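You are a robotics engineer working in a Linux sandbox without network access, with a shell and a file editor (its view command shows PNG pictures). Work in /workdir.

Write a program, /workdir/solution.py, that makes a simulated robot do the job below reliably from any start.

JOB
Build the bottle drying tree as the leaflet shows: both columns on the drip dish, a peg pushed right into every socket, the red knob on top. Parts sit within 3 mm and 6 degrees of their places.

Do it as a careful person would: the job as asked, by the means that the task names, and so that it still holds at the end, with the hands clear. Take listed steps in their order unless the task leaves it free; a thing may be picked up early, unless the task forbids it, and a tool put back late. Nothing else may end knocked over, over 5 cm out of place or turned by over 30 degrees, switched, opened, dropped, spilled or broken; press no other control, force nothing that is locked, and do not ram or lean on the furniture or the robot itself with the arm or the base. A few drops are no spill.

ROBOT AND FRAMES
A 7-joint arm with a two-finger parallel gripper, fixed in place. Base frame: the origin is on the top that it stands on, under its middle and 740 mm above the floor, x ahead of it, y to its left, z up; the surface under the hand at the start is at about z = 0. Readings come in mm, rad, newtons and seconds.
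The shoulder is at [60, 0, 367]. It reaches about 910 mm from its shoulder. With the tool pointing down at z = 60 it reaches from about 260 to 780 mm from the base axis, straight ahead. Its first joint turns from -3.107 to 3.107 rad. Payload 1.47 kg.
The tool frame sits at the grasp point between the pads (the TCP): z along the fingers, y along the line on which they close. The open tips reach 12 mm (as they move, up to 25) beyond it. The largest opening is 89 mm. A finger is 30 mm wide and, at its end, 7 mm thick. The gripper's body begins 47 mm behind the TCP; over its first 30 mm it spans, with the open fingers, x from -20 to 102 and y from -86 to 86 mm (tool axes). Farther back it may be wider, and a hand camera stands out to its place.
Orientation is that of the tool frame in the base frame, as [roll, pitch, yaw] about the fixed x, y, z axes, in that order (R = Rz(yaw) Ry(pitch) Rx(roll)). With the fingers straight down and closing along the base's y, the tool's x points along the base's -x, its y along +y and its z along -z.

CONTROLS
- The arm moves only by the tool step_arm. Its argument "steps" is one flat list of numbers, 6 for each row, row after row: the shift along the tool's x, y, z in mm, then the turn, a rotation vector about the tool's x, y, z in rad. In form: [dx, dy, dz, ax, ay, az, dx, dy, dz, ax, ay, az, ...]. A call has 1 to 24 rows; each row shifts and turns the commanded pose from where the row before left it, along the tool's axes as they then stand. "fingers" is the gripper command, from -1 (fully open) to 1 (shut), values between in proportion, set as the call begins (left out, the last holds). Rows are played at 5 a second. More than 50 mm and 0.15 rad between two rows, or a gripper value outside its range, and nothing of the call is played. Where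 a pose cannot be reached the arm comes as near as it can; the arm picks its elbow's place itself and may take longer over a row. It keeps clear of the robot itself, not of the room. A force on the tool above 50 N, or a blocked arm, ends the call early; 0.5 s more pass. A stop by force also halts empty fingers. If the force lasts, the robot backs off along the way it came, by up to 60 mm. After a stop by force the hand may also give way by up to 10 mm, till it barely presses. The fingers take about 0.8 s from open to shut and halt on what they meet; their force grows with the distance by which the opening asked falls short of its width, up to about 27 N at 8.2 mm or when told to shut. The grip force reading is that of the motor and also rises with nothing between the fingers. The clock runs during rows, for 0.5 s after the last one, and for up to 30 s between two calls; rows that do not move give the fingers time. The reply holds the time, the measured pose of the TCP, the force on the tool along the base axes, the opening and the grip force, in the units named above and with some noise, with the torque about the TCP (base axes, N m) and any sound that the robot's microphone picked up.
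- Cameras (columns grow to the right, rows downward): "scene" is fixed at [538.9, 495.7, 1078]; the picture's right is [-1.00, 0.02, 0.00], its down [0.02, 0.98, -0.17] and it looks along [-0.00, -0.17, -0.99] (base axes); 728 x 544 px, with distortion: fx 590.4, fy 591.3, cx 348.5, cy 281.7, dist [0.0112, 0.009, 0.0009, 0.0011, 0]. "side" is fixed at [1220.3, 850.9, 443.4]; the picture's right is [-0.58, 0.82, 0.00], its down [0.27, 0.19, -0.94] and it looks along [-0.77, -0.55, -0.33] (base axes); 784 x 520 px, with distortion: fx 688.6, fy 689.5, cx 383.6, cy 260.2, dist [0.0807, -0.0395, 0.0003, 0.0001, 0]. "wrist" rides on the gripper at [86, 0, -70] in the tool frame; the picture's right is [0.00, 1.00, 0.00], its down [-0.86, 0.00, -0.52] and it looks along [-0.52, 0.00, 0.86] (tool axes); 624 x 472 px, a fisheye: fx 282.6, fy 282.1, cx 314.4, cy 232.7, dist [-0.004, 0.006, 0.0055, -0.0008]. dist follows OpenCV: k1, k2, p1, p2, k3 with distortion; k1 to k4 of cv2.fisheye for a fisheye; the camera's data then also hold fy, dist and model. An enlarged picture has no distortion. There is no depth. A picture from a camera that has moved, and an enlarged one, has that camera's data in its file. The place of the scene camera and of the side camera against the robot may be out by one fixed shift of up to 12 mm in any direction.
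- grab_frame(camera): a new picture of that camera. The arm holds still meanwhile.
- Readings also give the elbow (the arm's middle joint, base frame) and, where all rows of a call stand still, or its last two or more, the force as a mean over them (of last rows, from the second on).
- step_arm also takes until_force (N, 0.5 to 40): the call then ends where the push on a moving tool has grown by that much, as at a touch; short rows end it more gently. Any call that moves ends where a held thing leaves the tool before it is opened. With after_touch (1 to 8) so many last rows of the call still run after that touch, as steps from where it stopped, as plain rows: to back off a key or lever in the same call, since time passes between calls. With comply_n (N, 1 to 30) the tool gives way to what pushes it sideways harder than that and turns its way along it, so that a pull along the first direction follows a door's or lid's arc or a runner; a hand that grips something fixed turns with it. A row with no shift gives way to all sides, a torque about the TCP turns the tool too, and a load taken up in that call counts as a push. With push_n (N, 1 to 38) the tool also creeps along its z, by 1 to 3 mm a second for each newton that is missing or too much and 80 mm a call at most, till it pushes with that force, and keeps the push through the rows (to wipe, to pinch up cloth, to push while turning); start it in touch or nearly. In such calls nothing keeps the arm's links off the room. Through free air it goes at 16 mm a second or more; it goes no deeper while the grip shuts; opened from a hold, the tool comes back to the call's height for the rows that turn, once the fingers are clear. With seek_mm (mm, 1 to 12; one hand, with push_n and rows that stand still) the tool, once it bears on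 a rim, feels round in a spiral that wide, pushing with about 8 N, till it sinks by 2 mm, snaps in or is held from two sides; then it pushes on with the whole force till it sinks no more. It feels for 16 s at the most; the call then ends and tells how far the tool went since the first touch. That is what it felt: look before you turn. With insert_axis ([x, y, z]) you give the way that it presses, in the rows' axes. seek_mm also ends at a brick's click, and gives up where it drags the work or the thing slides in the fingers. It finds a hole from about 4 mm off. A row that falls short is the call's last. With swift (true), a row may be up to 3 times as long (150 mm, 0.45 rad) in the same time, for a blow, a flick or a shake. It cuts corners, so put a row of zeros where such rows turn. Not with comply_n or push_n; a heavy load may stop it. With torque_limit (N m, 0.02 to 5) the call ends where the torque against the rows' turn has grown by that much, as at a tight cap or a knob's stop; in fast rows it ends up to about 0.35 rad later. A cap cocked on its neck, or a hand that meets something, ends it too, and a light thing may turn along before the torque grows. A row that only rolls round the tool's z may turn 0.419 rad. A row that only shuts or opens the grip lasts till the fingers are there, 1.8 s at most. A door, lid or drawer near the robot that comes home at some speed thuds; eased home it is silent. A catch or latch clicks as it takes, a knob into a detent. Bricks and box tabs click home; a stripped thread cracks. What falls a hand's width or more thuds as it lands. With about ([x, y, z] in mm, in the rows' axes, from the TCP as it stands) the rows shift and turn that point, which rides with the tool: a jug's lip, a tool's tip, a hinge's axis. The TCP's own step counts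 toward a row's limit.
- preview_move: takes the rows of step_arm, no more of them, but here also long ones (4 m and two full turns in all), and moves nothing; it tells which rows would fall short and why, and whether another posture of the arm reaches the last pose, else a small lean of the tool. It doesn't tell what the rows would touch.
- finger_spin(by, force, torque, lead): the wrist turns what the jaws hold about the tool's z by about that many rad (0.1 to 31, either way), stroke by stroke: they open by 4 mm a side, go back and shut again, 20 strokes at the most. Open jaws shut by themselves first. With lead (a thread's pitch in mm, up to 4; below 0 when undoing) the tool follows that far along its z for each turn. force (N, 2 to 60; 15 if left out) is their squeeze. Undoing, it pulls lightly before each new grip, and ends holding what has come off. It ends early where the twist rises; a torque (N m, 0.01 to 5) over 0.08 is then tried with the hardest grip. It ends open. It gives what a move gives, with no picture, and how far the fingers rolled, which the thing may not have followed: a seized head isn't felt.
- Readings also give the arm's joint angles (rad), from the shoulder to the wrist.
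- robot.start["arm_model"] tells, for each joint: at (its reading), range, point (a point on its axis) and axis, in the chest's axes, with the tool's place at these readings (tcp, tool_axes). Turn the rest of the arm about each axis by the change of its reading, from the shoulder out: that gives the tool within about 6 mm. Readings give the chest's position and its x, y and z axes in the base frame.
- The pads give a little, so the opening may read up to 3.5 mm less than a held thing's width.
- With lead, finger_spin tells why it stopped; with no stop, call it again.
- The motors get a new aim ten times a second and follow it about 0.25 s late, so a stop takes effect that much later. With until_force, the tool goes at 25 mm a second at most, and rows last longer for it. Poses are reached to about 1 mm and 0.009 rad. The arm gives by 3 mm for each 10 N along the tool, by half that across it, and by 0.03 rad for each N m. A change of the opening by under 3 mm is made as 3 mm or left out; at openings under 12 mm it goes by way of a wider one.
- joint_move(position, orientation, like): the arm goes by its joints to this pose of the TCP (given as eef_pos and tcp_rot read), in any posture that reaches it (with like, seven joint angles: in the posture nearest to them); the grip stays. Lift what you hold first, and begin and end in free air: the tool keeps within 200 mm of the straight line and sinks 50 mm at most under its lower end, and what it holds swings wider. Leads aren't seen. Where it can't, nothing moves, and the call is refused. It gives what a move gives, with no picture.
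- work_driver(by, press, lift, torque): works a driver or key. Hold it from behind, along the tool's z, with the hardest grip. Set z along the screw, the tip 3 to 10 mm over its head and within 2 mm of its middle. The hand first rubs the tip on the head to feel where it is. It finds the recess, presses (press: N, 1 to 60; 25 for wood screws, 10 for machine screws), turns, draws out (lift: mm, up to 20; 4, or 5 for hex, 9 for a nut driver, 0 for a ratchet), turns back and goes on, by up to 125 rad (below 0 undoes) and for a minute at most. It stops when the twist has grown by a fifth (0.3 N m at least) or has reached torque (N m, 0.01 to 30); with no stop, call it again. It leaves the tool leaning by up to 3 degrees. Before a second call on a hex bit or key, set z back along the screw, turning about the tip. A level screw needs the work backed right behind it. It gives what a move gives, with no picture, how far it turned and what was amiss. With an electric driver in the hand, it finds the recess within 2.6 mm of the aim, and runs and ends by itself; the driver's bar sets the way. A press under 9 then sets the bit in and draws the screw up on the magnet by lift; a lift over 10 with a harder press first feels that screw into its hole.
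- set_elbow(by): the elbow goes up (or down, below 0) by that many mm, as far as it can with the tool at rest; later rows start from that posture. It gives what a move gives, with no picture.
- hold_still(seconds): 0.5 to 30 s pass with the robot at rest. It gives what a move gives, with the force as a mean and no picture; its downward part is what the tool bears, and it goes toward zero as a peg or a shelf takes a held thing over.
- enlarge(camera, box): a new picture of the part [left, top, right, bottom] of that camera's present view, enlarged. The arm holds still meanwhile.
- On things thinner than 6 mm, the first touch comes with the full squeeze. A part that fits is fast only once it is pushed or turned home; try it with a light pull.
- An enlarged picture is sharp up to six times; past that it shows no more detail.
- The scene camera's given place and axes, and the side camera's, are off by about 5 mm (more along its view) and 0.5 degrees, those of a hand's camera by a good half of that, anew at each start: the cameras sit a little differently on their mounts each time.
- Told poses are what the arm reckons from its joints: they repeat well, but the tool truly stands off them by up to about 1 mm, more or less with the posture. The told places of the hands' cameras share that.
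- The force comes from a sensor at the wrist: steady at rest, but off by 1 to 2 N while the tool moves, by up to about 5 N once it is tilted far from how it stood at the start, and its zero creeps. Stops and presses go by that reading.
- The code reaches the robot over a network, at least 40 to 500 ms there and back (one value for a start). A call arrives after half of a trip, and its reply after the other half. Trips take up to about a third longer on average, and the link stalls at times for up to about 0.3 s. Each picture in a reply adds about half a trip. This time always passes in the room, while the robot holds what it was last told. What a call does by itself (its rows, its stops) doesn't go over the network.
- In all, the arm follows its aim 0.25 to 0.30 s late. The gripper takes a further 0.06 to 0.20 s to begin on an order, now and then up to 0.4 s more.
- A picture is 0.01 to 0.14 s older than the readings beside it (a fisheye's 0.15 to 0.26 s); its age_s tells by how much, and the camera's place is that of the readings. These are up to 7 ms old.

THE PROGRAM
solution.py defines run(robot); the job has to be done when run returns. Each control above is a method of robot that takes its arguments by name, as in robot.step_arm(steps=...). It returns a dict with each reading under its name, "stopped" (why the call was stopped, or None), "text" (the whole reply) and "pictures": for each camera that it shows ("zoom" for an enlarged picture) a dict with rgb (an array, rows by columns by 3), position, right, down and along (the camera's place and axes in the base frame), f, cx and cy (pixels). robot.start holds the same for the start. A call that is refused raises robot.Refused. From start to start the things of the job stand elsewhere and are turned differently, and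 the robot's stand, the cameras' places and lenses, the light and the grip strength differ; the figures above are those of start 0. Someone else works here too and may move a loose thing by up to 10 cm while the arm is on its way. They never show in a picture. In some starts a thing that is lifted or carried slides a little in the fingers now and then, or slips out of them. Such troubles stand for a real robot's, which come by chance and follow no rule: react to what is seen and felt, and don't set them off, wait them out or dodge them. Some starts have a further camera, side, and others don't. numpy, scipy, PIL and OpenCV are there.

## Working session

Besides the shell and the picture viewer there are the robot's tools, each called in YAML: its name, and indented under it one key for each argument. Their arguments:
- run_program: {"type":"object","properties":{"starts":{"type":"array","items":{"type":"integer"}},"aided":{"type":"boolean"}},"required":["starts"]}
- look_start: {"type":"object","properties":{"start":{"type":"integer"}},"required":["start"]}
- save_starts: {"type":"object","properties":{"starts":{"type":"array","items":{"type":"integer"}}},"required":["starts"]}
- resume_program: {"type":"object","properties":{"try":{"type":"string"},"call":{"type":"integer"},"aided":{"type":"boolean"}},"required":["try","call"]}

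Start 0 reads:
clock: 0.0
eef_pos: [452.1, 100.2, 315.5]
tcp_rot: [3.141, 0.002, -3.14]
wrist_force: [0.0, 0.0, 0.0]
ft_torque: [0.0, 0.0, 0.0]
opening: 88.8
gripper_force: 0.0
joint angles: [1.602, -0.621, -1.166, 2.255, -0.606, 1.227, -2.398]
elbow: [112.9, -152.1, 617.2]
chest position: [0.2, -0.1, 366.9]
chest axes: [[1.0, 0.0004, 0.0], [-0.0004, 1.0, 0.0], [0.0, 0.0, 1.0]]
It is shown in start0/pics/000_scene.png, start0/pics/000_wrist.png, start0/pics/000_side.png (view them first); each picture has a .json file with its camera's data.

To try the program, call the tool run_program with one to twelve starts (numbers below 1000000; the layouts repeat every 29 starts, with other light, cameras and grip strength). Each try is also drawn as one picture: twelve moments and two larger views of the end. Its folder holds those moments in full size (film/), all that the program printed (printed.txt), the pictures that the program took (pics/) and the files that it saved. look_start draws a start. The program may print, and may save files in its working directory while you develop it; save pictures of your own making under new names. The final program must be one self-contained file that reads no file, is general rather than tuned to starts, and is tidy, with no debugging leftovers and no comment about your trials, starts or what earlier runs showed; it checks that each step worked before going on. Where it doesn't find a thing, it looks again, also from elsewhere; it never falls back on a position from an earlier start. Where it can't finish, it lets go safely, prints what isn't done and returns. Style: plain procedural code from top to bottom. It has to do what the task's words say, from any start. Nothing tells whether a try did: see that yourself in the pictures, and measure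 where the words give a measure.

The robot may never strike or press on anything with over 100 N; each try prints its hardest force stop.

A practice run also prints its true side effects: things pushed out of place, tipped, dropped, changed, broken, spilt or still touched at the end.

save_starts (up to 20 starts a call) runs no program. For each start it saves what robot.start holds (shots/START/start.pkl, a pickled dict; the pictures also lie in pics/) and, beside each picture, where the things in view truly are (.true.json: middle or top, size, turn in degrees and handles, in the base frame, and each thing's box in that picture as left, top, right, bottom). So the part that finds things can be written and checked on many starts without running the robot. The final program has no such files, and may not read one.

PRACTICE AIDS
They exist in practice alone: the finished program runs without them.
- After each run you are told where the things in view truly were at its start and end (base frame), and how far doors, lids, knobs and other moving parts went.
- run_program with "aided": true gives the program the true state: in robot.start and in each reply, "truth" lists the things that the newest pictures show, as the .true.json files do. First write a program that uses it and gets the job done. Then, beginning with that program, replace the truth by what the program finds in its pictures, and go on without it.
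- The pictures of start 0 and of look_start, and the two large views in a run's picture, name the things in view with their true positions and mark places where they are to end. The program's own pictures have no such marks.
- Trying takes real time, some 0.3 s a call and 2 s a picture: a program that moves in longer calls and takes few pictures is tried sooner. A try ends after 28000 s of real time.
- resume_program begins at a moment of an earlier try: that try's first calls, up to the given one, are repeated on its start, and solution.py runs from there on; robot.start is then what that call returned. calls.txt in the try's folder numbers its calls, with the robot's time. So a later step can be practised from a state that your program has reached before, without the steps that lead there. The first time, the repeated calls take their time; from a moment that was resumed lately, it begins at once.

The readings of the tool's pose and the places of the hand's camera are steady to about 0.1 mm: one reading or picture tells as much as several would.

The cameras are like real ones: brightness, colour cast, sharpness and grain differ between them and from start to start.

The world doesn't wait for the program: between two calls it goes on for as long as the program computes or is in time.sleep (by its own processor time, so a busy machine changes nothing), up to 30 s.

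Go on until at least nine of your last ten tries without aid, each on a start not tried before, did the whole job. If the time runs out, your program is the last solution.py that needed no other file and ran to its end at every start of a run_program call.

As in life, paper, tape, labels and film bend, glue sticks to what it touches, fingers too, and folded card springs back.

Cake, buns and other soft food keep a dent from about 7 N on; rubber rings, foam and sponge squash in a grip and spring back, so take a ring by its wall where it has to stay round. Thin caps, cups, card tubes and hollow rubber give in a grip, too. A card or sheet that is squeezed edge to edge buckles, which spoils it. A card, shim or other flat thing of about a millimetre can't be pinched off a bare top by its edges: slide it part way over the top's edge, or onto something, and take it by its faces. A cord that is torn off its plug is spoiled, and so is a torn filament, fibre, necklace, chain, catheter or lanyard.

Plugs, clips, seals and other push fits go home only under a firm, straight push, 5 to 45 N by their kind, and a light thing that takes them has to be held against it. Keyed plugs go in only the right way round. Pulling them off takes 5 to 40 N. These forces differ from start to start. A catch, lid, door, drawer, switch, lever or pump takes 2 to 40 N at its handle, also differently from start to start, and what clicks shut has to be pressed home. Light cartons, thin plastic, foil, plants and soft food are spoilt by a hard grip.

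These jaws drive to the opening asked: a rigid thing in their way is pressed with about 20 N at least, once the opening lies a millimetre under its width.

```bash
cd /workdir; ls -laR . | head -50; cat start0/pics/*.json; nproc; free -g; python3 -c "import cv2, scipy, numpy; print(cv2.__version__, scipy.__version__, numpy.__version__)"
```

```text
.:
total 16
drwxr-xr-x  4 agent agent 4096 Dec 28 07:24 .
drwxr-xr-x 22 root  root  4096 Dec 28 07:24 ..
drwxr-xr-x  2 agent agent 4096 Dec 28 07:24 pics
drwxr-xr-x  3 agent agent 4096 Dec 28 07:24 start0

./pics:
total 8
drwxr-xr-x 2 agent agent 4096 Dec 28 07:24 .
drwxr-xr-x 4 agent agent 4096 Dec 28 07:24 ..

./start0:
total 12
drwxr-xr-x 3 agent agent 4096 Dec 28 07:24 .
drwxr-xr-x 4 agent agent 4096 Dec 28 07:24 ..
drwxr-xr-x 2 agent agent 4096 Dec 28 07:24 pics

./start0/pics:
total 1636
drwxr-xr-x 2 agent agent   4096 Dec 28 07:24 .
drwxr-xr-x 3 agent agent   4096 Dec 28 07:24 ..
-rw-r--r-- 1 agent agent    271 Jan  1  1970 000_scene.json
-rw-r--r-- 1 agent agent 527647 Jan  1  1970 000_scene.png
-rw-r--r-- 1 agent agent    273 Jan  1  1970 000_side.json
-rw-r--r-- 1 agent agent 672095 Jan  1  1970 000_side.png
-rw-r--r-- 1 agent agent    262 Jan  1  1970 000_wrist.json
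-rw-r--r-- 1 agent agent 448615 Jan  1  1970 000_wrist.png
{"position": [538.9, 495.7, 1078.0], "right": [-0.9997, 0.0248, 0.0], "down": [0.0244, 0.985, -0.1705], "along": [-0.0042, -0.1705, -0.9853], "f": 590.4, "cx": 348.5, "cy": 281.7, "fy": 591.3, "dist": [0.0112, 0.009, 0.0009, 0.0011, 0], "model": "radial", "age_s": 0.084}{"position": [1220.3, 850.9, 443.4], "right": [-0.5794, 0.8151, 0.0], "down": [0.268, 0.1905, -0.9444], "along": [-0.7697, -0.5472, -0.3288], "f": 688.6, "cx": 383.6, "cy": 260.2, "fy": 689.5, "dist": [0.0807, -0.0395, 0.0003, 0.0001, 0], "model": "radial", "age_s": 0.081}{"position": [366.0, 99.8, 385.7], "right": [-0.001, 1.0, 0.0], "down": [0.8562, 0.0009, 0.5167], "along": [0.5167, 0.0005, -0.8562], "f": 282.6, "cx": 314.4, "cy": 232.7, "fy": 282.1, "dist": [-0.004, 0.006, 0.0055, -0.0008], "model": "fisheye", "age_s": 0.214}2
               total        used        free      shared  buff/cache   available
Mem:               3           0           3           0           0           3
Swap:              0           0           0
4.12.0 1.16.1 2.3.5
```

View /workdir/start0/pics/000_scene.png

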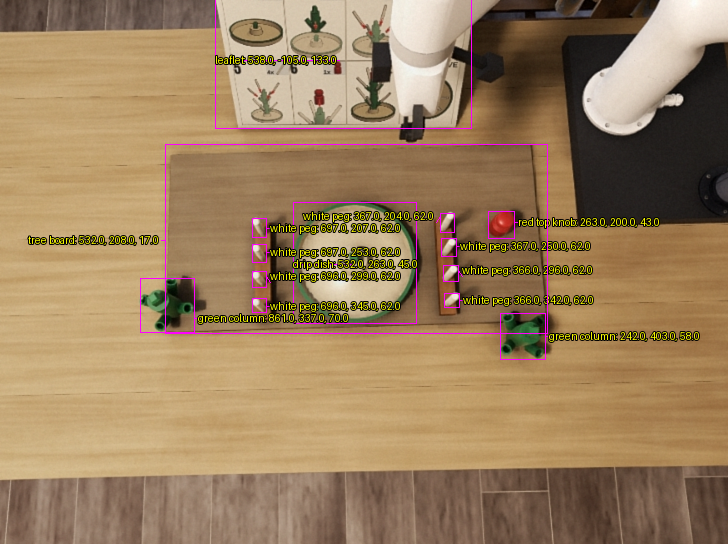

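View /workdir/start0/pics/000_wrist.png

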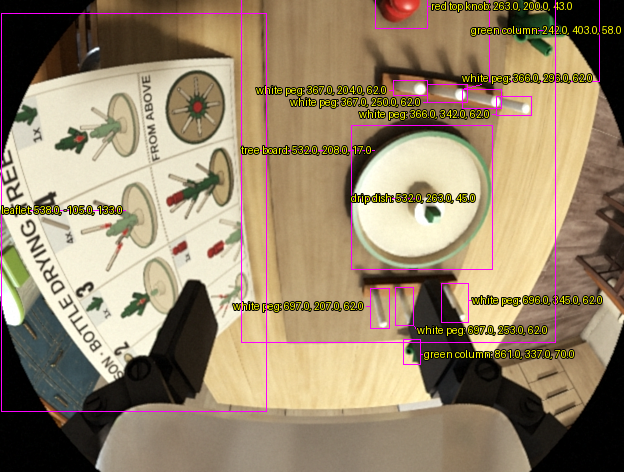

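View /workdir/start0/pics/000_side.png

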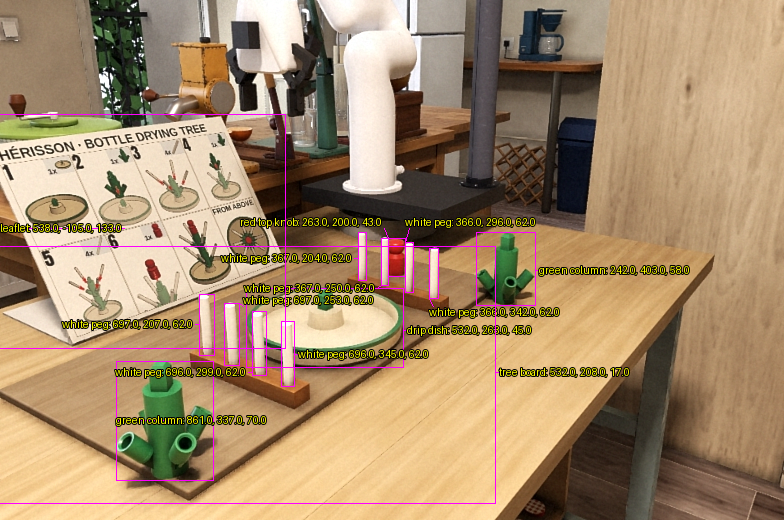

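save_starts:
  starts: [0,1,2,3,4,5,6,7,8,9,10,11,12,13,14]

```text
shots/0: start.pkl, pics/000_scene.true.json, pics/000_wrist.true.json, pics/000_side.true.json
shots/1: start.pkl, pics/000_scene.true.json, pics/000_wrist.true.json, pics/000_side.true.json
shots/2: start.pkl, pics/000_scene.true.json, pics/000_wrist.true.json, pics/000_side.true.json
shots/3: start.pkl, pics/000_scene.true.json, pics/000_wrist.true.json, pics/000_side.true.json
shots/4: start.pkl, pics/000_scene.true.json, pics/000_wrist.true.json, pics/000_side.true.json
shots/5: start.pkl, pics/000_scene.true.json, pics/000_wrist.true.json, pics/000_side.true.json
shots/6: start.pkl, pics/000_scene.true.json, pics/000_wrist.true.json, pics/000_side.true.json
shots/7: start.pkl, pics/000_scene.true.json, pics/000_wrist.true.json, pics/000_side.true.json
shots/8: start.pkl, pics/000_scene.true.json, pics/000_wrist.true.json, pics/000_side.true.json
shots/9: start.pkl, pics/000_scene.true.json, pics/000_wrist.true.json, pics/000_side.true.json
shots/10: start.pkl, pics/000_scene.true.json, pics/000_wrist.true.json, pics/000_side.true.json
shots/11: start.pkl, pics/000_scene.true.json, pics/000_wrist.true.json, pics/000_side.true.json
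shots/12: start.pkl, pics/000_scene.true.json, pics/000_wrist.true.json, pics/000_side.true.json
shots/13: start.pkl, pics/000_scene.true.json, pics/000_wrist.true.json, pics/000_side.true.json
shots/14: start.pkl, pics/000_scene.true.json, pics/000_wrist.true.json, pics/000_side.true.json
```

save_starts:
  starts: [15,16,17,18,19,20,21,22,23,24,25,26,27,28]

```text
shots/15: start.pkl, pics/000_scene.true.json, pics/000_wrist.true.json, pics/000_side.true.json
shots/16: start.pkl, pics/000_scene.true.json, pics/000_wrist.true.json, pics/000_side.true.json
shots/17: start.pkl, pics/000_scene.true.json, pics/000_wrist.true.json, pics/000_side.true.json
shots/18: start.pkl, pics/000_scene.true.json, pics/000_wrist.true.json, pics/000_side.true.json
shots/19: start.pkl, pics/000_scene.true.json, pics/000_wrist.true.json, pics/000_side.true.json
shots/20: start.pkl, pics/000_scene.true.json, pics/000_wrist.true.json, pics/000_side.true.json
shots/21: start.pkl, pics/000_scene.true.json, pics/000_wrist.true.json, pics/000_side.true.json
shots/22: start.pkl, pics/000_scene.true.json, pics/000_wrist.true.json, pics/000_side.true.json
shots/23: start.pkl, pics/000_scene.true.json, pics/000_wrist.true.json, pics/000_side.true.json
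shots/24: start.pkl, pics/000_scene.true.json, pics/000_wrist.true.json, pics/000_side.true.json
shots/25: start.pkl, pics/000_scene.true.json, pics/000_wrist.true.json, pics/000_side.true.json
shots/26: start.pkl, pics/000_scene.true.json, pics/000_wrist.true.json, pics/000_side.true.json
shots/27: start.pkl, pics/000_scene.true.json, pics/000_wrist.true.json, pics/000_side.true.json
shots/28: start.pkl, pics/000_scene.true.json, pics/000_wrist.true.json, pics/000_side.true.json
```

```bash
cd /workdir; ls -la shots/0 shots/0/pics; cat shots/0/pics/000_scene.true.json; python3 -c "
import pickle
d=pickle.load(open('shots/0/start.pkl','rb'))
for k,v in d.items():
    if k=='pictures':
        for c,p in v.items(): print(c,{a:(b if a!='rgb' else b.shape) for a,b in p.items()})
    else: print(k,repr(v))
"
```

```text
shots/0:
total 3236
drwxr-xr-x  3 agent agent    4096 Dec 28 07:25 .
drwxr-xr-x 31 agent agent    4096 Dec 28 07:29 ..
drwxr-xr-x  2 agent agent    4096 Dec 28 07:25 pics
-rw-r--r--  1 agent agent 3298095 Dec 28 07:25 start.pkl

shots/0/pics:
total 1664
drwxr-xr-x 2 agent agent   4096 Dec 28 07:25 .
drwxr-xr-x 3 agent agent   4096 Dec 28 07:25 ..
-rw-r--r-- 1 agent agent    271 Jan  1  1970 000_scene.json
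-rw-r--r-- 1 agent agent 538213 Jan  1  1970 000_scene.png
-rw-r--r-- 1 agent agent   2379 Jan  1  1970 000_scene.true.json
-rw-r--r-- 1 agent agent    273 Jan  1  1970 000_side.json
-rw-r--r-- 1 agent agent 682904 Jan  1  1970 000_side.png
-rw-r--r-- 1 agent agent   2379 Jan  1  1970 000_side.true.json
-rw-r--r-- 1 agent agent    262 Jan  1  1970 000_wrist.json
-rw-r--r-- 1 agent agent 443834 Jan  1  1970 000_wrist.png
-rw-r--r-- 1 agent agent   2341 Jan  1  1970 000_wrist.true.json
{"time_s": 0.0, "things": [{"name": "drip dish", "centre": [532.0, 263.0, 45.0], "size": [220.0, 214.0, 66.0], "yaw": -179.0, "tilt": 0, "foot_top_z": [12.0, 78.0], "box": [293, 202, 416, 323]}, {"name": "green column", "centre": [861.0, 337.0, 70.0], "size": [96.0, 96.0, 116.0], "yaw": 78.0, "tilt": 0, "foot_top_z": [12.0, 128.0], "box": [140, 278, 194, 332]}, {"name": "white peg", "centre": [696.0, 345.0, 62.0], "size": [12.0, 12.0, 100.0], "yaw": -179.0, "tilt": 0, "foot_top_z": [12.0, 112.0], "box": [252, 298, 266, 312]}, {"name": "white peg", "centre": [696.0, 299.0, 62.0], "size": [12.0, 12.0, 100.0], "yaw": -179.0, "tilt": 0, "foot_top_z": [12.0, 112.0], "box": [252, 271, 266, 287]}, {"name": "white peg", "centre": [697.0, 253.0, 62.0], "size": [12.0, 12.0, 100.0], "yaw": -179.0, "tilt": 0, "foot_top_z": [12.0, 112.0], "box": [252, 244, 266, 262]}, {"name": "white peg", "centre": [697.0, 207.0, 62.0], "size": [12.0, 12.0, 100.0], "yaw": -179.0, "tilt": 0, "foot_top_z": [12.0, 112.0], "box": [252, 218, 266, 237]}, {"name": "green column", "centre": [242.0, 403.0, 58.0], "size": [96.0, 96.0, 116.0], "yaw": 38.0, "tilt": 0, "foot_top_z": [0.0, 116.0], "box": [500, 313, 545, 359]}, {"name": "white peg", "centre": [366.0, 342.0, 62.0], "size": [12.0, 12.0, 100.0], "yaw": -179.0, "tilt": 0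, "foot_top_z": [12.0, 112.0], "box": [444, 293, 459, 307]}, {"name": "white peg", "centre": [366.0, 296.0, 62.0], "size": [12.0, 12.0, 100.0], "yaw": -179.0, "tilt": 0, "foot_top_z": [12.0, 112.0], "box": [443, 265, 458, 281]}, {"name": "white peg", "centre": [367.0, 250.0, 62.0], "size": [12.0, 12.0, 100.0], "yaw": -179.0, "tilt": 0, "foot_top_z": [12.0, 112.0], "box": [441, 238, 456, 256]}, {"name": "white peg", "centre": [367.0, 204.0, 62.0], "size": [12.0, 12.0, 100.0], "yaw": -179.0, "tilt": 0, "foot_top_z": [12.0, 112.0], "box": [440, 213, 454, 232]}, {"name": "red top knob", "centre": [263.0, 200.0, 43.0], "size": [36.0, 36.0, 62.0], "yaw": -68.0, "tilt": 0, "foot_top_z": [12.0, 74.0], "box": [488, 211, 514, 238]}, {"name": "leaflet", "centre": [538.0, -105.0, 133.0], "size": [420.0, 193.0, 265.0], "yaw": 179.0, "tilt": 0, "foot_top_z": [0.0, 265.0], "box": [215, -2, 471, 128]}, {"name": "tree board", "centre": [532.0, 208.0, 17.0], "size": [690.0, 340.0, 34.0], "yaw": -179.0, "tilt": 0, "foot_top_z": [0.0, 34.0], "box": [165, 144, 547, 333]}]}stopped None
text 'clock: 0.0\neef_pos: [452.1, 100.2, 315.5]\ntcp_rot: [3.141, 0.002, -3.14]\nwrist_force: [0.0, 0.0, 0.0]\nft_torque: [0.0, 0.0, 0.0]\nopening: 88.8\ngripper_force: 0.0\njoint angles: [1.602, -0.621, -1.166, 2.255, -0.606, 1.227, -2.398]\nelbow: [112.9, -152.1, 617.2]\nchest position: [0.2, -0.1, 366.9]\nchest axes: [[1.0, 0.0004, 0.0], [-0.0004, 1.0, 0.0], [0.0, 0.0, 1.0]]'
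clock 0.0
eef_pos [452.1, 100.2, 315.5]
tcp_rot [3.141, 0.002, -3.14]
wrist_force [0.0, 0.0, 0.0]
ft_torque [0.0, 0.0, 0.0]
opening 88.8
gripper_force 0.0
joint angles [1.602, -0.621, -1.166, 2.255, -0.606, 1.227, -2.398]
elbow [112.9, -152.1, 617.2]
chest position [0.2, -0.1, 366.9]
chest axes [[1.0, 0.0004, 0.0], [-0.0004, 1.0, 0.0], [0.0, 0.0, 1.0]]
scene {'position': array([ 538.9,  495.7, 1078. ]), 'right': array([-0.9997,  0.0248,  0.    ]), 'down': array([ 0.0244,  0.985 , -0.1705]), 'along': array([-0.0042, -0.1705, -0.9853]), 'f': 590.4, 'cx': 348.5, 'cy': 281.7, 'fy': 591.3, 'dist': array([0.0112, 0.009 , 0.0009, 0.0011, 0.    ]), 'model': 'radial', 'age_s': 0.084, 'rgb': (544, 728, 3)}
wrist {'position': array([366. ,  99.8, 385.7]), 'right': array([-0.001,  1.   ,  0.   ]), 'down': array([0.8562, 0.0009, 0.5167]), 'along': array([ 5.167e-01,  5.000e-04, -8.562e-01]), 'f': 282.6, 'cx': 314.4, 'cy': 232.7, 'fy': 282.1, 'dist': array([-0.004 ,  0.006 ,  0.0055, -0.0008]), 'model': 'fisheye', 'age_s': 0.214, 'rgb': (472, 624, 3)}
side {'position': array([1220.3,  850.9,  443.4]), 'right': array([-0.5794,  0.8151,  0.    ]), 'down': array([ 0.268 ,  0.1905, -0.9444]), 'along': array([-0.7697, -0.5472, -0.3288]), 'f': 688.6, 'cx': 383.6, 'cy': 260.2, 'fy': 689.5, 'dist': array([ 0.0807, -0.0395,  0.0003,  0.0001,  0.    ]), 'model': 'radial', 'age_s': 0.081, 'rgb': (520, 784, 3)}
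arm_model {'at': [1.60308, -0.62186, -1.16675, 2.25462, -0.60545, 1.22732, -2.39738], 'range': [[-3.05433, 3.05433], [-2.02458, 2.05949], [-3.05433, 3.05433], [-0.05236, 3.15905], [-3.05433, 3.05433], [-1.65806, 3.10669], [-3.05433, 3.05433]], 'point': [[60.0, 0.0, 0.0], [60.0, 0.0, 0.0], [65.5, -170.6, 238.2], [113.2, -152.3, 250.2], [396.0, 48.5, 195.2], [396.0, 48.5, 195.2], [452.0, 100.0, 98.3]], 'axis': [[0.0, 0.0, 1.0], [-0.9995, -0.0322, 0.0], [0.0188, -0.5823, 0.8128], [-0.4171, 0.7343, 0.5356], [0.6925, 0.6384, -0.3359], [-0.6779, 0.7351, -0.0005], [0.001, 0.0002, -1.0]], 'slides': [False, False, False, False, False, False, False], 'tcp': [452.1, 100.1, -51.5], 'tool_axes': [[-1.0, -0.0007, -0.001], [-0.0007, 1.0, 0.0002], [0.001, 0.0002, -1.0]]}
```

```bash
cd /workdir; python3 -c "
import pickle,json
for s in range(29):
    d=pickle.load(open(f'shots/{s}/start.pkl','rb'))
    th={}
    for c in ['scene','wrist','side']:
        try:
            for t in json.load(open(f'shots/{s}/pics/000_{c}.true.json'))['things']:
                th[(t['name'],tuple(t['centre']))]=t
        except Exception as e: print(e)
    print('== start',s,d['eef_pos'],d['tcp_rot'],d['chest position'],[k for k in ['scene','side'] if k in d], d['scene']['position'], d['scene']['rgb'].shape, d['wrist']['rgb'].shape, d['wrist']['f'], d['wrist']['model'])
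    pegs=[]
    for t in th.values():
        if t['name']=='white peg': pegs.append(tuple(int(x) for x in t['centre'][:2]))
        else: print('   ',t['name'],t['centre'],t['size'],t['yaw'],t['tilt'],t['foot_top_z'])
    print('    pegs',pegs)
"
```

```text
Traceback (most recent call last):
  File "<string>", line 11, in <module>
    print('== start',s,d['eef_pos'],d['tcp_rot'],d['chest position'],[k for k in ['scene','side'] if k in d], d['scene']['position'], d['scene']['rgb'].shape, d['wrist']['rgb'].shape, d['wrist']['f'], d['wrist']['model'])
                                                                                                              ~^^^^^^^^^
KeyError: 'scene'
```

```bash
cd /workdir; python3 -c "
import pickle,json
for s in range(29):
    d=pickle.load(open(f'shots/{s}/start.pkl','rb'))
    P=d['pictures']
    th={}
    for c in ['scene','wrist','side']:
        try:
            for t in json.load(open(f'shots/{s}/pics/000_{c}.true.json'))['things']:
                th[(t['name'],tuple(t['centre']))]=t
        except Exception as e: print(e)
    print('== start',s,d['eef_pos'],d['tcp_rot'],d['chest position'],list(P), P['scene']['position'], P['scene']['rgb'].shape, P['wrist']['rgb'].shape, P['wrist']['f'], P['wrist']['model'])
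    pegs=[]
    for t in th.values():
        if t['name']=='white peg': pegs.append(tuple(int(x) for x in t['centre'][:2]))
        else: print('   ',t['name'],t['centre'],t['size'],t['yaw'],t['tilt'],t['foot_top_z'])
    print('    pegs',pegs)
"
```

```text
== start 0 [452.1, 100.2, 315.5] [3.141, 0.002, -3.14] [0.2, -0.1, 366.9] ['scene', 'wrist', 'side'] [ 538.9  495.7 1078. ] (544, 728, 3) (472, 624, 3) 282.6 fisheye
    drip dish [532.0, 263.0, 45.0] [220.0, 214.0, 66.0] -179.0 0 [12.0, 78.0]
    green column [861.0, 337.0, 70.0] [96.0, 96.0, 116.0] 78.0 0 [12.0, 128.0]
    green column [242.0, 403.0, 58.0] [96.0, 96.0, 116.0] 38.0 0 [0.0, 116.0]
    red top knob [263.0, 200.0, 43.0] [36.0, 36.0, 62.0] -68.0 0 [12.0, 74.0]
    leaflet [538.0, -105.0, 133.0] [420.0, 193.0, 265.0] 179.0 0 [0.0, 265.0]
    tree board [532.0, 208.0, 17.0] [690.0, 340.0, 34.0] -179.0 0 [0.0, 34.0]
    pegs [(696, 345), (696, 299), (697, 253), (697, 207), (366, 342), (366, 296), (367, 250), (367, 204)]
== start 1 [407.6, 345.3, 332.8] [3.14, 0.002, -3.14] [-0.0, -0.0, 367.0] ['scene', 'wrist', 'side'] [ 779.3  564.7 1359.3] (544, 728, 3) (472, 624, 3) 282.6 fisheye
    drip dish [511.0, 213.0, 45.0] [220.0, 214.0, 66.0] -179.0 0 [12.0, 78.0]
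    green column [772.0, 358.0, 58.0] [96.0, 96.0, 116.0] -121.0 0 [0.0, 116.0]
    green column [243.0, 342.0, 58.0] [96.0, 96.0, 116.0] -3.0 0 [0.0, 116.0]
    red top knob [244.0, 133.0, 43.0] [36.0, 36.0, 62.0] -140.0 0 [12.0, 74.0]
    tree board [512.0, 158.0, 17.0] [690.0, 340.0, 34.0] -179.0 0 [0.0, 34.0]
    pegs [(674, 297), (675, 251), (676, 205), (677, 159), (344, 289), (345, 243), (346, 197), (347, 151)]
== start 2 [367.6, 308.9, 295.4] [-3.141, 0.0, -3.14] [-0.0, -0.1, 366.9] ['scene', 'wrist', 'side'] [ 266.8  568.2 1386.8] (544, 728, 3) (472, 624, 3) 282.6 fisheye
    drip dish [472.0, 227.0, 45.0] [220.0, 214.0, 66.0] -179.0 0 [12.0, 78.0]
    green column [766.0, 385.0, 58.0] [96.0, 96.0, 116.0] -170.0 0 [0.0, 116.0]
    green column [194.0, 379.0, 58.0] [96.0, 96.0, 116.0] 105.0 0 [0.0, 116.0]
    red top knob [237.0, 188.0, 43.0] [36.0, 36.0, 62.0] -179.0 0 [12.0, 74.0]
    tree board [472.0, 172.0, 17.0] [690.0, 340.0, 34.0] -179.0 0 [0.0, 34.0]
    pegs [(635, 309), (636, 263), (637, 217), (637, 171), (305, 304), (306, 258), (307, 212), (307, 166)]
== start 3 [70.4, 442.9, 262.9] [-3.142, 0.0, 3.141] [0.0, -0.1, 367.1] ['scene', 'wrist', 'side'] [ 381.2  533.7 1016.9] (544, 728, 3) (472, 624, 3) 282.6 fisheye
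    drip dish [460.0, 319.0, 45.0] [220.0, 214.0, 66.0] 179.0 0 [12.0, 78.0]
    green column [734.0, 476.0, 58.0] [96.0, 96.0, 116.0] 51.0 0 [0.0, 116.0]
    green column [191.0, 382.0, 70.0] [96.0, 96.0, 116.0] 179.0 0 [12.0, 128.0]
    red top knob [219.0, 204.0, 43.0] [36.0, 36.0, 62.0] 59.0 0 [12.0, 74.0]
    pegs [(626, 398), (626, 352), (625, 306), (625, 260), (296, 401), (296, 355), (295, 309), (295, 263)]
== start 4 [231.8, 421.4, 331.0] [3.142, 0.0, 3.141] [0.1, 0.1, 367.0] ['scene', 'wrist', 'side'] [305.3 535.4 991.7] (544, 728, 3) (472, 624, 3) 282.6 fisheye
    drip dish [499.0, 311.0, 45.0] [220.0, 214.0, 66.0] 178.0 0 [12.0, 78.0]
    green column [763.0, 409.0, 70.0] [96.0, 96.0, 116.0] 66.0 0 [12.0, 128.0]
    green column [239.0, 388.0, 70.0] [96.0, 96.0, 116.0] 125.0 0 [12.0, 128.0]
    red top knob [237.0, 214.0, 43.0] [36.0, 36.0, 62.0] -62.0 0 [12.0, 74.0]
    tree board [497.0, 256.0, 17.0] [690.0, 340.0, 34.0] 178.0 0 [0.0, 34.0]
    pegs [(666, 385), (665, 339), (663, 293), (661, 247), (337, 397), (335, 351), (333, 305), (332, 259)]
== start 5 [357.9, 357.8, 336.7] [-3.142, 0.0, -3.141] [-0.0, 0.1, 366.9] ['scene', 'wrist', 'side'] [ 607.1  -91.8 1003. ] (544, 728, 3) (472, 624, 3) 282.6 fisheye
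    drip dish [462.0, 236.0, 45.0] [220.0, 214.0, 66.0] 2.0 0 [12.0, 78.0]
    green column [201.0, 129.0, 70.0] [96.0, 96.0, 116.0] -26.0 0 [12.0, 128.0]
    green column [750.0, 141.0, 70.0] [96.0, 96.0, 116.0] -76.0 0 [12.0, 128.0]
    red top knob [696.0, 280.0, 43.0] [36.0, 36.0, 62.0] 2.0 0 [12.0, 74.0]
    tree board [460.0, 291.0, 17.0] [690.0, 340.0, 34.0] 2.0 0 [0.0, 34.0]
    leaflet [548.0, 609.0, 133.0] [420.0, 193.0, 265.0] 0.0 0 [0.0, 265.0]
    pegs [(300, 149), (299, 195), (297, 241), (295, 287), (630, 162), (628, 208), (627, 254), (625, 300)]
== start 6 [74.1, 464.5, 310.8] [3.141, 0.0, 3.141] [0.0, -0.0, 366.9] ['scene', 'wrist', 'side'] [ 683.1  485.6 1019.4] (544, 728, 3) (472, 624, 3) 282.6 fisheye
    drip dish [462.0, 307.0, 45.0] [220.0, 214.0, 66.0] 179.0 0 [12.0, 78.0]
    green column [781.0, 437.0, 58.0] [96.0, 96.0, 116.0] -48.0 0 [0.0, 116.0]
    green column [216.0, 381.0, 70.0] [96.0, 96.0, 116.0] 84.0 0 [12.0, 128.0]
    red top knob [196.0, 217.0, 43.0] [36.0, 36.0, 62.0] 101.0 0 [12.0, 74.0]
    pegs [(629, 382), (628, 336), (627, 290), (626, 244), (299, 391), (298, 345), (297, 299), (296, 253)]
== start 7 [470.6, 252.0, 254.7] [-3.141, 0.0, -3.14] [0.0, -0.0, 366.9] ['scene', 'wrist', 'side'] [ 552.4  432.9 1028. ] (544, 728, 3) (472, 624, 3) 282.6 fisheye
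    drip dish [506.0, 312.0, 45.0] [220.0, 214.0, 66.0] -178.0 0 [12.0, 78.0]
    green column [745.0, 398.0, 70.0] [96.0, 96.0, 116.0] 7.0 0 [12.0, 128.0]
    green column [220.0, 376.0, 70.0] [96.0, 96.0, 116.0] -101.0 0 [12.0, 128.0]
    red top knob [254.0, 200.0, 43.0] [36.0, 36.0, 62.0] -178.0 0 [12.0, 74.0]
    tree board [507.0, 257.0, 17.0] [690.0, 340.0, 34.0] -178.0 0 [0.0, 34.0]
    leaflet [511.0, -45.0, 133.0] [420.0, 193.0, 265.0] 180.0 0 [0.0, 265.0]
    pegs [(669, 397), (670, 351), (671, 305), (672, 259), (339, 388), (340, 342), (341, 296), (343, 250)]
== start 8 [143.0, 421.6, 294.3] [3.141, 0.0, -3.14] [-0.0, 0.1, 366.9] ['scene', 'wrist', 'side'] [654.8 386.1 992.1] (544, 728, 3) (472, 624, 3) 282.6 fisheye
    drip dish [497.0, 220.0, 45.0] [220.0, 214.0, 66.0] 178.0 0 [12.0, 78.0]
    green column [743.0, 267.0, 70.0] [96.0, 96.0, 116.0] -107.0 0 [12.0, 128.0]
    green column [229.0, 289.0, 70.0] [96.0, 96.0, 116.0] 178.0 0 [12.0, 128.0]
    red top knob [247.0, 128.0, 43.0] [36.0, 36.0, 62.0] 12.0 0 [12.0, 74.0]
    pegs [(665, 295), (663, 249), (662, 203), (660, 157), (335, 306), (333, 260), (332, 214), (330, 168)]
== start 9 [533.2, 11.2, 354.3] [-3.142, 0.0, -3.14] [-0.0, 0.2, 366.9] ['scene', 'wrist', 'side'] [ 609.   657.3 1022.7] (544, 728, 3) (472, 624, 3) 282.6 fisheye
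    drip dish [530.0, 310.0, 45.0] [220.0, 214.0, 66.0] -180.0 0 [12.0, 78.0]
    green column [813.0, 397.0, 70.0] [96.0, 96.0, 116.0] -163.0 0 [12.0, 128.0]
    green column [310.0, 506.0, 40.0] [96.0, 96.0, 116.0] -173.0 67 [-46.0, 125.0]
    red top knob [271.0, 267.0, 43.0] [36.0, 36.0, 62.0] 117.0 0 [12.0, 74.0]
    leaflet [503.0, -47.0, 133.0] [420.0, 193.0, 265.0] 180.0 0 [0.0, 265.0]Traceback (most recent call last):
  File "<string>", line 16, in <module>
    else: print('   ',t['name'],t['centre'],t['size'],t['yaw'],t['tilt'],t['foot_top_z'])
                                            ~^^^^^^^^
KeyError: 'size'
```

```bash
cd /workdir; cat > summ.py <<'E'
import pickle,json
for s in range(9,29):
    d=pickle.load(open(f'shots/{s}/start.pkl','rb'))
    P=d['pictures']
    th={}
    for c in ['scene','wrist','side']:
        try:
            for t in json.load(open(f'shots/{s}/pics/000_{c}.true.json'))['things']:
                th[(t['name'],tuple(t.get('centre',[0])))]=t
        except Exception as e: print(e)
    print('== start',s,d['eef_pos'],list(P), P['scene']['position'], P['scene']['rgb'].shape)
    pegs=[]
    for t in th.values():
        if t['name']=='white peg': pegs.append(tuple(int(x) for x in t['centre'][:2])+((t['tilt'],) if t['tilt'] else ()))
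        elif 'size' in t: print('   ',t['name'],t['centre'],t['yaw'],t['tilt'],t['foot_top_z'], t['size'] if t['name'] not in('drip dish','green column','red top knob','leaflet','tree board') else '')
        else: print('   ',t)
    print('    pegs',pegs)
E
python3 summ.py
```

```text
== start 9 [533.2, 11.2, 354.3] ['scene', 'wrist', 'side'] [ 609.   657.3 1022.7] (544, 728, 3)
    drip dish [530.0, 310.0, 45.0] -180.0 0 [12.0, 78.0] 
    green column [813.0, 397.0, 70.0] -163.0 0 [12.0, 128.0] 
    green column [310.0, 506.0, 40.0] -173.0 67 [-46.0, 125.0] 
    red top knob [271.0, 267.0, 43.0] 117.0 0 [12.0, 74.0] 
    leaflet [503.0, -47.0, 133.0] 180.0 0 [0.0, 265.0] 
    {'name': 'spinner crank', 'centre': [558.0, -345.0, 282.0], 'handles': [[570.0, -345.0, 293.0]], 'moves': 'turns', 'axis': [0.0, 0.0, 1.0], 'pivot': [510.0, -345.0, 257.0], 'now': -0.0, 'shut_open': [0.0, 360.0], 'box': [626, 139, 658, 165]}
    {'name': 'spinner lid', 'centre': [510.0, -347.0, 243.0], 'handles': [[510.0, -473.0, 242.0]], 'moves': 'turns', 'axis': [-1.0, 0.0, 0.0], 'pivot': [510.0, -223.0, 244.0], 'now': -0.0, 'shut_open': [0.0, 95.0], 'box': [597, 161, 713, 182]}
    salad spinner [510.0, -337.0, 174.0] 0.0 0 [108.0, 240.0] [224.0, 240.0, 132.0]
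    pegs [(695, 390), (695, 344), (695, 298), (695, 252), (365, 390), (365, 344), (365, 298), (365, 252)]
== start 10 [421.4, 327.9, 361.9] ['scene', 'wrist', 'side'] [ 446.   588.9 1023.8] (544, 728, 3)
    drip dish [508.0, 271.0, 45.0] -174.0 0 [12.0, 78.0] 
    green column [760.0, 446.0, 58.0] 4.0 0 [0.0, 116.0] 
    green column [227.0, 390.0, 58.0] 32.0 0 [0.0, 116.0] 
    red top knob [259.0, 178.0, 43.0] -26.0 0 [12.0, 74.0] 
    tree board [513.0, 216.0, 17.0] -174.0 0 [0.0, 34.0] 
    pegs [(664, 367), (669, 321), (673, 275), (678, 230), (336, 335), (340, 289), (345, 243), (349, 197)]
== start 11 [166.3, 324.1, 260.0] ['scene', 'wrist', 'side'] [ 540.6  598.3 1027.4] (544, 728, 3)
    drip dish [470.0, 311.0, 45.0] -178.0 0 [12.0, 78.0] 
    green column [781.0, 416.0, 70.0] 86.0 0 [12.0, 128.0] 
    green column [192.0, 399.0, 70.0] -169.0 0 [12.0, 128.0] 
    red top knob [240.0, 209.0, 43.0] 94.0 0 [12.0, 74.0] 
    tree board [472.0, 256.0, 17.0] -178.0 0 [0.0, 34.0] 
    pegs [(632, 397), (634, 351), (635, 305), (637, 259), (302, 385), (304, 339), (306, 293), (307, 247)]
== start 12 [461.1, 72.0, 348.8] ['scene', 'wrist', 'side'] [ 292.9  604.9 1025.5] (544, 728, 3)
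    drip dish [469.0, 277.0, 45.0] -178.0 0 [12.0, 78.0] 
    green column [731.0, 436.0, 58.0] 113.0 0 [0.0, 116.0] 
    green column [164.0, 491.0, 40.0] 53.0 67 [-46.0, 125.0] 
    red top knob [235.0, 236.0, 43.0] -178.0 0 [12.0, 74.0] 
    leaflet [559.0, -92.0, 133.0] -177.0 0 [0.0, 265.0] 
    tree board [470.0, 222.0, 17.0] -178.0 0 [0.0, 34.0] 
    pegs [(631, 362), (633, 316), (634, 270), (635, 224), (301, 352), (303, 306), (304, 261), (305, 215)]
== start 13 [239.3, 365.1, 274.3] ['scene', 'wrist', 'side'] [ 737.9  109.2 1029.1] (544, 728, 3)
    drip dish [471.0, 232.0, 45.0] -4.0 0 [12.0, 78.0] 
    green column [203.0, 176.0, 70.0] -14.0 0 [12.0, 128.0] 
    green column [748.0, 132.0, 70.0] -28.0 0 [12.0, 128.0] 
    red top knob [706.0, 277.0, 43.0] -109.0 0 [12.0, 74.0] 
    tree board [475.0, 287.0, 17.0] -4.0 0 [0.0, 34.0] 
    leaflet [514.0, 603.0, 133.0] 3.0 0 [0.0, 265.0] 
    pegs [(301, 163), (304, 209), (307, 255), (311, 301), (631, 141), (634, 187), (637, 233), (640, 278)]
== start 14 [422.5, 163.5, 327.0] ['scene', 'wrist', 'side'] [ 740.3  303.4 1050.5] (544, 728, 3)
    drip dish [587.0, 127.0, 45.0] 179.0 0 [12.0, 78.0] 
    green column [870.0, 213.0, 70.0] 137.0 0 [12.0, 128.0] 
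    green column [318.0, 233.0, 70.0] 96.0 0 [12.0, 128.0] 
    red top knob [357.0, 16.0, 43.0] -108.0 0 [12.0, 74.0] 
    tree board [585.0, 72.0, 17.0] 179.0 0 [0.0, 34.0] 
    pegs [(754, 202), (752, 156), (751, 110), (750, 64), (424, 211), (423, 165), (421, 119), (420, 73)]
== start 15 [231.7, 307.9, 342.2] ['scene', 'wrist', 'side'] [ 606.7  677.7 1005.1] (544, 728, 3)
    drip dish [512.0, 312.0, 45.0] -178.0 0 [12.0, 78.0] 
    green column [761.0, 396.0, 70.0] -11.0 0 [12.0, 128.0] 
    green column [218.0, 547.0, 29.0] 43.0 113 [-56.0, 114.0] 
    red top knob [214.0, 263.0, 43.0] 164.0 0 [12.0, 74.0] 
    tree board [514.0, 257.0, 17.0] -178.0 0 [0.0, 34.0] 
    pegs [(673, 399), (675, 353), (677, 307), (679, 261), (344, 386), (345, 340), (347, 294), (349, 248)]
== start 16 [418.2, 331.8, 349.0] ['scene', 'wrist', 'side'] [ 472.6  541.  1070.8] (544, 728, 3)
    drip dish [479.0, 261.0, 45.0] -180.0 0 [12.0, 78.0] 
    green column [740.0, 374.0, 70.0] -153.0 0 [12.0, 128.0] 
    green column [158.0, 501.0, 29.0] -157.0 113 [-56.0, 114.0] 
    red top knob [220.0, 172.0, 43.0] 26.0 0 [12.0, 74.0] 
    tree board [480.0, 206.0, 17.0] -180.0 0 [0.0, 34.0] 
    pegs [(644, 341), (644, 295), (645, 249), (645, 203), (314, 340), (314, 294), (315, 248), (315, 202)]
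== start 17 [209.8, 305.6, 281.7] ['scene', 'wrist', 'side'] [ 751.2  621.4 1373.8] (544, 728, 3)
    drip dish [509.0, 262.0, 45.0] 180.0 0 [12.0, 78.0] 
    green column [847.0, 356.0, 70.0] 136.0 0 [12.0, 128.0] 
    green column [241.0, 358.0, 70.0] -69.0 0 [12.0, 128.0] 
    red top knob [268.0, 184.0, 43.0] 71.0 0 [12.0, 74.0] 
    tree board [509.0, 207.0, 17.0] 180.0 0 [0.0, 34.0] 
    pegs [(674, 341), (674, 295), (674, 249), (674, 203), (344, 343), (344, 297), (344, 251), (344, 205)]
== start 18 [222.5, 452.2, 353.0] ['scene', 'wrist', 'side'] [ 786.1  492.1 1032. ] (544, 728, 3)
    drip dish [552.0, 229.0, 45.0] 179.0 0 [12.0, 78.0] 
    green column [836.0, 330.0, 70.0] -80.0 0 [12.0, 128.0] 
    green column [292.0, 375.0, 58.0] -48.0 0 [0.0, 116.0] 
    red top knob [301.0, 188.0, 43.0] 146.0 0 [12.0, 74.0] 
    pegs [(718, 306), (718, 260), (717, 214), (716, 168), (388, 312), (388, 266), (387, 220), (386, 174)]
== start 19 [459.0, 273.1, 270.3] ['scene', 'wrist', 'side'] [ 298.3  458.9 1342.7] (544, 728, 3)
    drip dish [515.0, 172.0, 45.0] -176.0 0 [12.0, 78.0] 
    green column [782.0, 280.0, 70.0] -20.0 0 [12.0, 128.0] 
    green column [242.0, 215.0, 70.0] -176.0 0 [12.0, 128.0] 
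    red top knob [258.0, 80.0, 43.0] 132.0 0 [12.0, 74.0] 
    tree board [519.0, 117.0, 17.0] -176.0 0 [0.0, 34.0] 
    pegs [(675, 262), (678, 216), (681, 170), (684, 124), (346, 242), (349, 196), (351, 150), (354, 104)]
== start 20 [452.8, -95.1, 281.1] ['scene', 'wrist', 'side'] [ 631.8  543.1 1001.9] (544, 728, 3)
    drip dish [540.0, 262.0, 45.0] 179.0 0 [12.0, 78.0] 
    green column [755.0, 423.0, 58.0] 31.0 0 [0.0, 116.0] 
    green column [287.0, 341.0, 70.0] -164.0 0 [12.0, 128.0] 
    red top knob [277.0, 159.0, 43.0] 47.0 0 [12.0, 74.0] 
    leaflet [518.0, -107.0, 133.0] 178.0 0 [0.0, 265.0] 
    {'name': 'spinner lid', 'centre': [510.0, -397.0, 243.0], 'handles': [[510.0, -523.0, 242.0]], 'moves': 'turns', 'axis': [-1.0, 0.0, 0.0], 'pivot': [510.0, -273.0, 244.0], 'now': -0.0, 'shut_open': [0.0, 95.0], 'box': [65, 168, 176, 185]}
    {'name': 'spinner crank', 'centre': [558.0, -395.0, 282.0], 'handles': [[570.0, -395.0, 293.0]], 'moves': 'turns', 'axis': [0.0, 0.0, 1.0], 'pivot': [510.0, -395.0, 257.0], 'now': -0.0, 'shut_open': [0.0, 360.0], 'box': [88, 148, 126, 171]}
    cheese dish [300.0, -335.0, 140.0] 0.0 0 [110.0, 171.0] [124.0, 118.0, 61.0]
    pegs [(707, 339), (706, 293), (705, 247), (704, 201), (377, 346), (376, 300), (375, 254), (374, 208)]
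== start 21 [462.7, 11.9, 316.8] ['scene', 'wrist', 'side'] [699.1 462.9 991.9] (544, 728, 3)
    drip dish [425.0, 320.0, 45.0] -180.0 0 [12.0, 78.0] 
    green column [687.0, 475.0, 58.0] -159.0 0 [0.0, 116.0] 
    green column [171.0, 392.0, 70.0] 35.0 0 [12.0, 128.0] 
    red top knob [169.0, 207.0, 43.0] -106.0 0 [12.0, 74.0] 
    leaflet [510.0, -40.0, 133.0] 177.0 0 [0.0, 265.0] 
    {'name': 'spinner crank', 'centre': [458.0, -345.0, 282.0], 'handles': [[470.0, -345.0, 293.0]], 'moves': 'turns', 'axis': [0.0, 0.0, 1.0], 'pivot': [410.0, -345.0, 257.0], 'now': -0.0, 'shut_open': [0.0, 360.0], 'box': [28, 73, 80, 101]}
    {'name': 'spinner lid', 'centre': [410.0, -347.0, 243.0], 'handles': [[410.0, -473.0, 242.0]], 'moves': 'turns', 'axis': [-1.0, 0.0, 0.0], 'pivot': [410.0, -223.0, 244.0], 'now': -0.0, 'shut_open': [0.0, 95.0], 'box': [3, 95, 145, 122]}
    salad spinner [410.0, -337.0, 174.0] 0.0 0 [108.0, 240.0] [224.0, 240.0, 132.0]
    pegs [(589, 400), (590, 354), (590, 308), (590, 262), (259, 400), (260, 354), (260, 308), (260, 262)]
== start 22 [300.3, 391.9, 274.8] ['scene', 'wrist', 'side'] [ 702.6  529.6 1022.1] (544, 728, 3)
    drip dish [431.0, 312.0, 45.0] 180.0 0 [12.0, 78.0] 
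    green column [725.0, 562.0, 29.0] -152.0 113 [-56.0, 114.0] 
    green column [182.0, 403.0, 70.0] -70.0 0 [12.0, 128.0] 
    red top knob [182.0, 200.0, 43.0] -177.0 0 [12.0, 74.0] 
    tree board [431.0, 257.0, 17.0] 180.0 0 [0.0, 34.0] 
    pegs [(596, 392), (596, 346), (596, 300), (596, 254), (266, 393), (266, 347), (266, 301), (266, 255)]
== start 23 [462.2, -28.1, 258.4] ['scene', 'wrist', 'side'] [ 166.8  541.5 1009.7] (544, 728, 3)
    drip dish [441.0, 322.0, 45.0] -180.0 0 [12.0, 78.0] 
    green column [691.0, 462.0, 58.0] 4.0 0 [0.0, 116.0] 
    green column [242.0, 478.0, 58.0] -85.0 0 [0.0, 116.0] 
    red top knob [206.0, 286.0, 43.0] -180.0 0 [12.0, 74.0] 
    leaflet [543.0, -46.0, 133.0] 178.0 0 [0.0, 265.0] 
    {'name': 'spinner lid', 'centre': [460.0, -347.0, 243.0], 'handles': [[460.0, -473.0, 242.0]], 'moves': 'turns', 'axis': [-1.0, 0.0, 0.0], 'pivot': [460.0, -223.0, 244.0], 'now': -0.0, 'shut_open': [0.0, 95.0], 'box': [604, 75, 739, 109]}
    {'name': 'spinner crank', 'centre': [508.0, -345.0, 282.0], 'handles': [[520.0, -345.0, 293.0]], 'moves': 'turns', 'axis': [0.0, 0.0, 1.0], 'pivot': [460.0, -345.0, 257.0], 'now': -0.0, 'shut_open': [0.0, 360.0], 'box': [639, 50, 677, 84]}
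    salad spinner [460.0, -337.0, 174.0] 0.0 0 [108.0, 240.0] [224.0, 240.0, 132.0]
    pegs [(605, 403), (606, 357), (606, 311), (606, 265), (275, 401), (276, 355), (276, 309), (276, 263)]
== start 24 [452.9, 260.2, 307.0] ['scene', 'wrist', 'side'] [ 659.9   20.2 1031.7] (544, 728, 3)
    drip dish [479.0, 247.0, 45.0] 0.0 0 [12.0, 78.0] 
    green column [219.0, 14.0, 29.0] -171.0 113 [-56.0, 114.0] 
    green column [745.0, 93.0, 58.0] 64.0 0 [0.0, 116.0] 
    red top knob [743.0, 292.0, 43.0] -116.0 0 [12.0, 74.0] 
    tree board [479.0, 302.0, 17.0] 0.0 0 [0.0, 34.0] 
    leaflet [507.0, 595.0, 133.0] -3.0 0 [0.0, 265.0] 
    pegs [(314, 168), (314, 214), (314, 260), (314, 306), (644, 166), (644, 212), (644, 258), (644, 304)]
== start 25 [419.9, 72.1, 325.6] ['scene', 'wrist', 'side'] [ 435.6  388.  1047.5] (544, 728, 3)
    drip dish [494.0, 221.0, 45.0] -175.0 0 [12.0, 78.0] 
    green column [736.0, 394.0, 58.0] -126.0 0 [0.0, 116.0] 
    green column [205.0, 309.0, 70.0] -1.0 0 [12.0, 128.0] 
    red top knob [259.0, 147.0, 43.0] 11.0 0 [12.0, 74.0] 
    leaflet [472.0, -157.0, 133.0] 179.0 0 [0.0, 265.0] 
    tree board [498.0, 166.0, 17.0] -175.0 0 [0.0, 34.0] 
    pegs [(651, 315), (655, 269), (659, 224), (663, 178), (322, 286), (326, 240), (330, 194), (334, 148)]
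== start 26 [461.4, 33.3, 296.6] ['scene', 'wrist', 'side'] [ 588.3  407.8 1049. ] (544, 728, 3)
    drip dish [486.0, 277.0, 45.0] 178.0 0 [12.0, 78.0] 
    green column [782.0, 340.0, 70.0] -17.0 0 [12.0, 128.0] 
    green column [218.0, 346.0, 70.0] 178.0 0 [12.0, 128.0] 
    red top knob [252.0, 171.0, 43.0] -81.0 0 [12.0, 74.0] 
    leaflet [553.0, -107.0, 133.0] 178.0 0 [0.0, 265.0] 
    tree board [484.0, 222.0, 17.0] 178.0 0 [0.0, 34.0] 
    {'name': 'spinner lid', 'centre': [460.0, -397.0, 243.0], 'handles': [[460.0, -523.0, 242.0]], 'moves': 'turns', 'axis': [-1.0, 0.0, 0.0], 'pivot': [460.0, -273.0, 244.0], 'now': -0.0, 'shut_open': [0.0, 95.0]}
    salad spinner [460.0, -387.0, 174.0] 0.0 0 [108.0, 240.0] [224.0, 240.0, 132.0]
    pegs [(653, 351), (652, 305), (650, 259), (648, 213), (323, 362), (322, 316), (320, 270), (319, 224)]
== start 27 [456.4, -77.3, 276.7] ['scene', 'wrist', 'side'] [ 615.2  411.9 1045.4] (544, 728, 3)
    drip dish [537.0, 204.0, 45.0] 180.0 0 [12.0, 78.0] 
    green column [798.0, 300.0, 70.0] -53.0 0 [12.0, 128.0] 
    green column [253.0, 289.0, 70.0] -87.0 0 [12.0, 128.0] 
    red top knob [303.0, 79.0, 43.0] 23.0 0 [12.0, 74.0] 
    leaflet [552.0, -144.0, 133.0] -179.0 0 [0.0, 265.0] 
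    tree board [537.0, 149.0, 17.0] 180.0 0 [0.0, 34.0] 
    cheese dish [300.0, -385.0, 140.0] 0.0 0 [110.0, 171.0] [124.0, 118.0, 61.0]
    {'name': 'spinner lid', 'centre': [510.0, -447.0, 243.0], 'handles': [[510.0, -573.0, 242.0]], 'moves': 'turns', 'axis': [-1.0, 0.0, 0.0], 'pivot': [510.0, -323.0, 244.0], 'now': -0.0, 'shut_open': [0.0, 95.0], 'box': [-9, 87, 134, 119]}
    pegs [(703, 284), (702, 238), (702, 192), (702, 146), (373, 285), (372, 239), (372, 193), (372, 147)]
== start 28 [414.7, 57.2, 345.3] ['scene', 'wrist', 'side'] [ 822.9  457.6 1000. ] (544, 728, 3)
    drip dish [495.0, 314.0, 45.0] -178.0 0 [12.0, 78.0] 
    green column [785.0, 431.0, 70.0] 9.0 0 [12.0, 128.0] 
    green column [234.0, 532.0, 29.0] 18.0 113 [-56.0, 114.0] 
    red top knob [250.0, 248.0, 43.0] 76.0 0 [12.0, 74.0] 
    leaflet [452.0, -49.0, 133.0] 178.0 0 [0.0, 265.0] 
    tree board [497.0, 259.0, 17.0] -178.0 0 [0.0, 34.0] 
    {'name': 'spinner crank', 'centre': [508.0, -345.0, 282.0], 'handles': [[520.0, -345.0, 293.0]], 'moves': 'turns', 'axis': [0.0, 0.0, 1.0], 'pivot': [460.0, -345.0, 257.0], 'now': -0.0, 'shut_open': [0.0, 360.0]}
    {'name': 'spinner lid', 'centre': [460.0, -347.0, 243.0], 'handles': [[460.0, -473.0, 242.0]], 'moves': 'turns', 'axis': [-1.0, 0.0, 0.0], 'pivot': [460.0, -223.0, 244.0], 'now': -0.0, 'shut_open': [0.0, 95.0], 'box': [-18, 161, 9, 167]}
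    pegs [(657, 401), (659, 355), (660, 309), (662, 263), (327, 387), (329, 341), (331, 295), (333, 250)]
```

```bash
cd /workdir; python3 -c "
from PIL import Image
for k,cam in enumerate(['scene','side']):
  for part,ss in enumerate([range(0,12),range(12,24),range(24,29)]):
    ims=[Image.open(f'shots/{s}/pics/000_{cam}.png') for s in ss]
    W=Image.new('RGB',(4*500,3*374))
    for i,im in enumerate(ims):
        W.paste(im.resize((500,374)),((i%4)*500,(i//4)*374))
    W.save(f'pics/m_{cam}_{part}.png')
"
```

```text
(no output)
```

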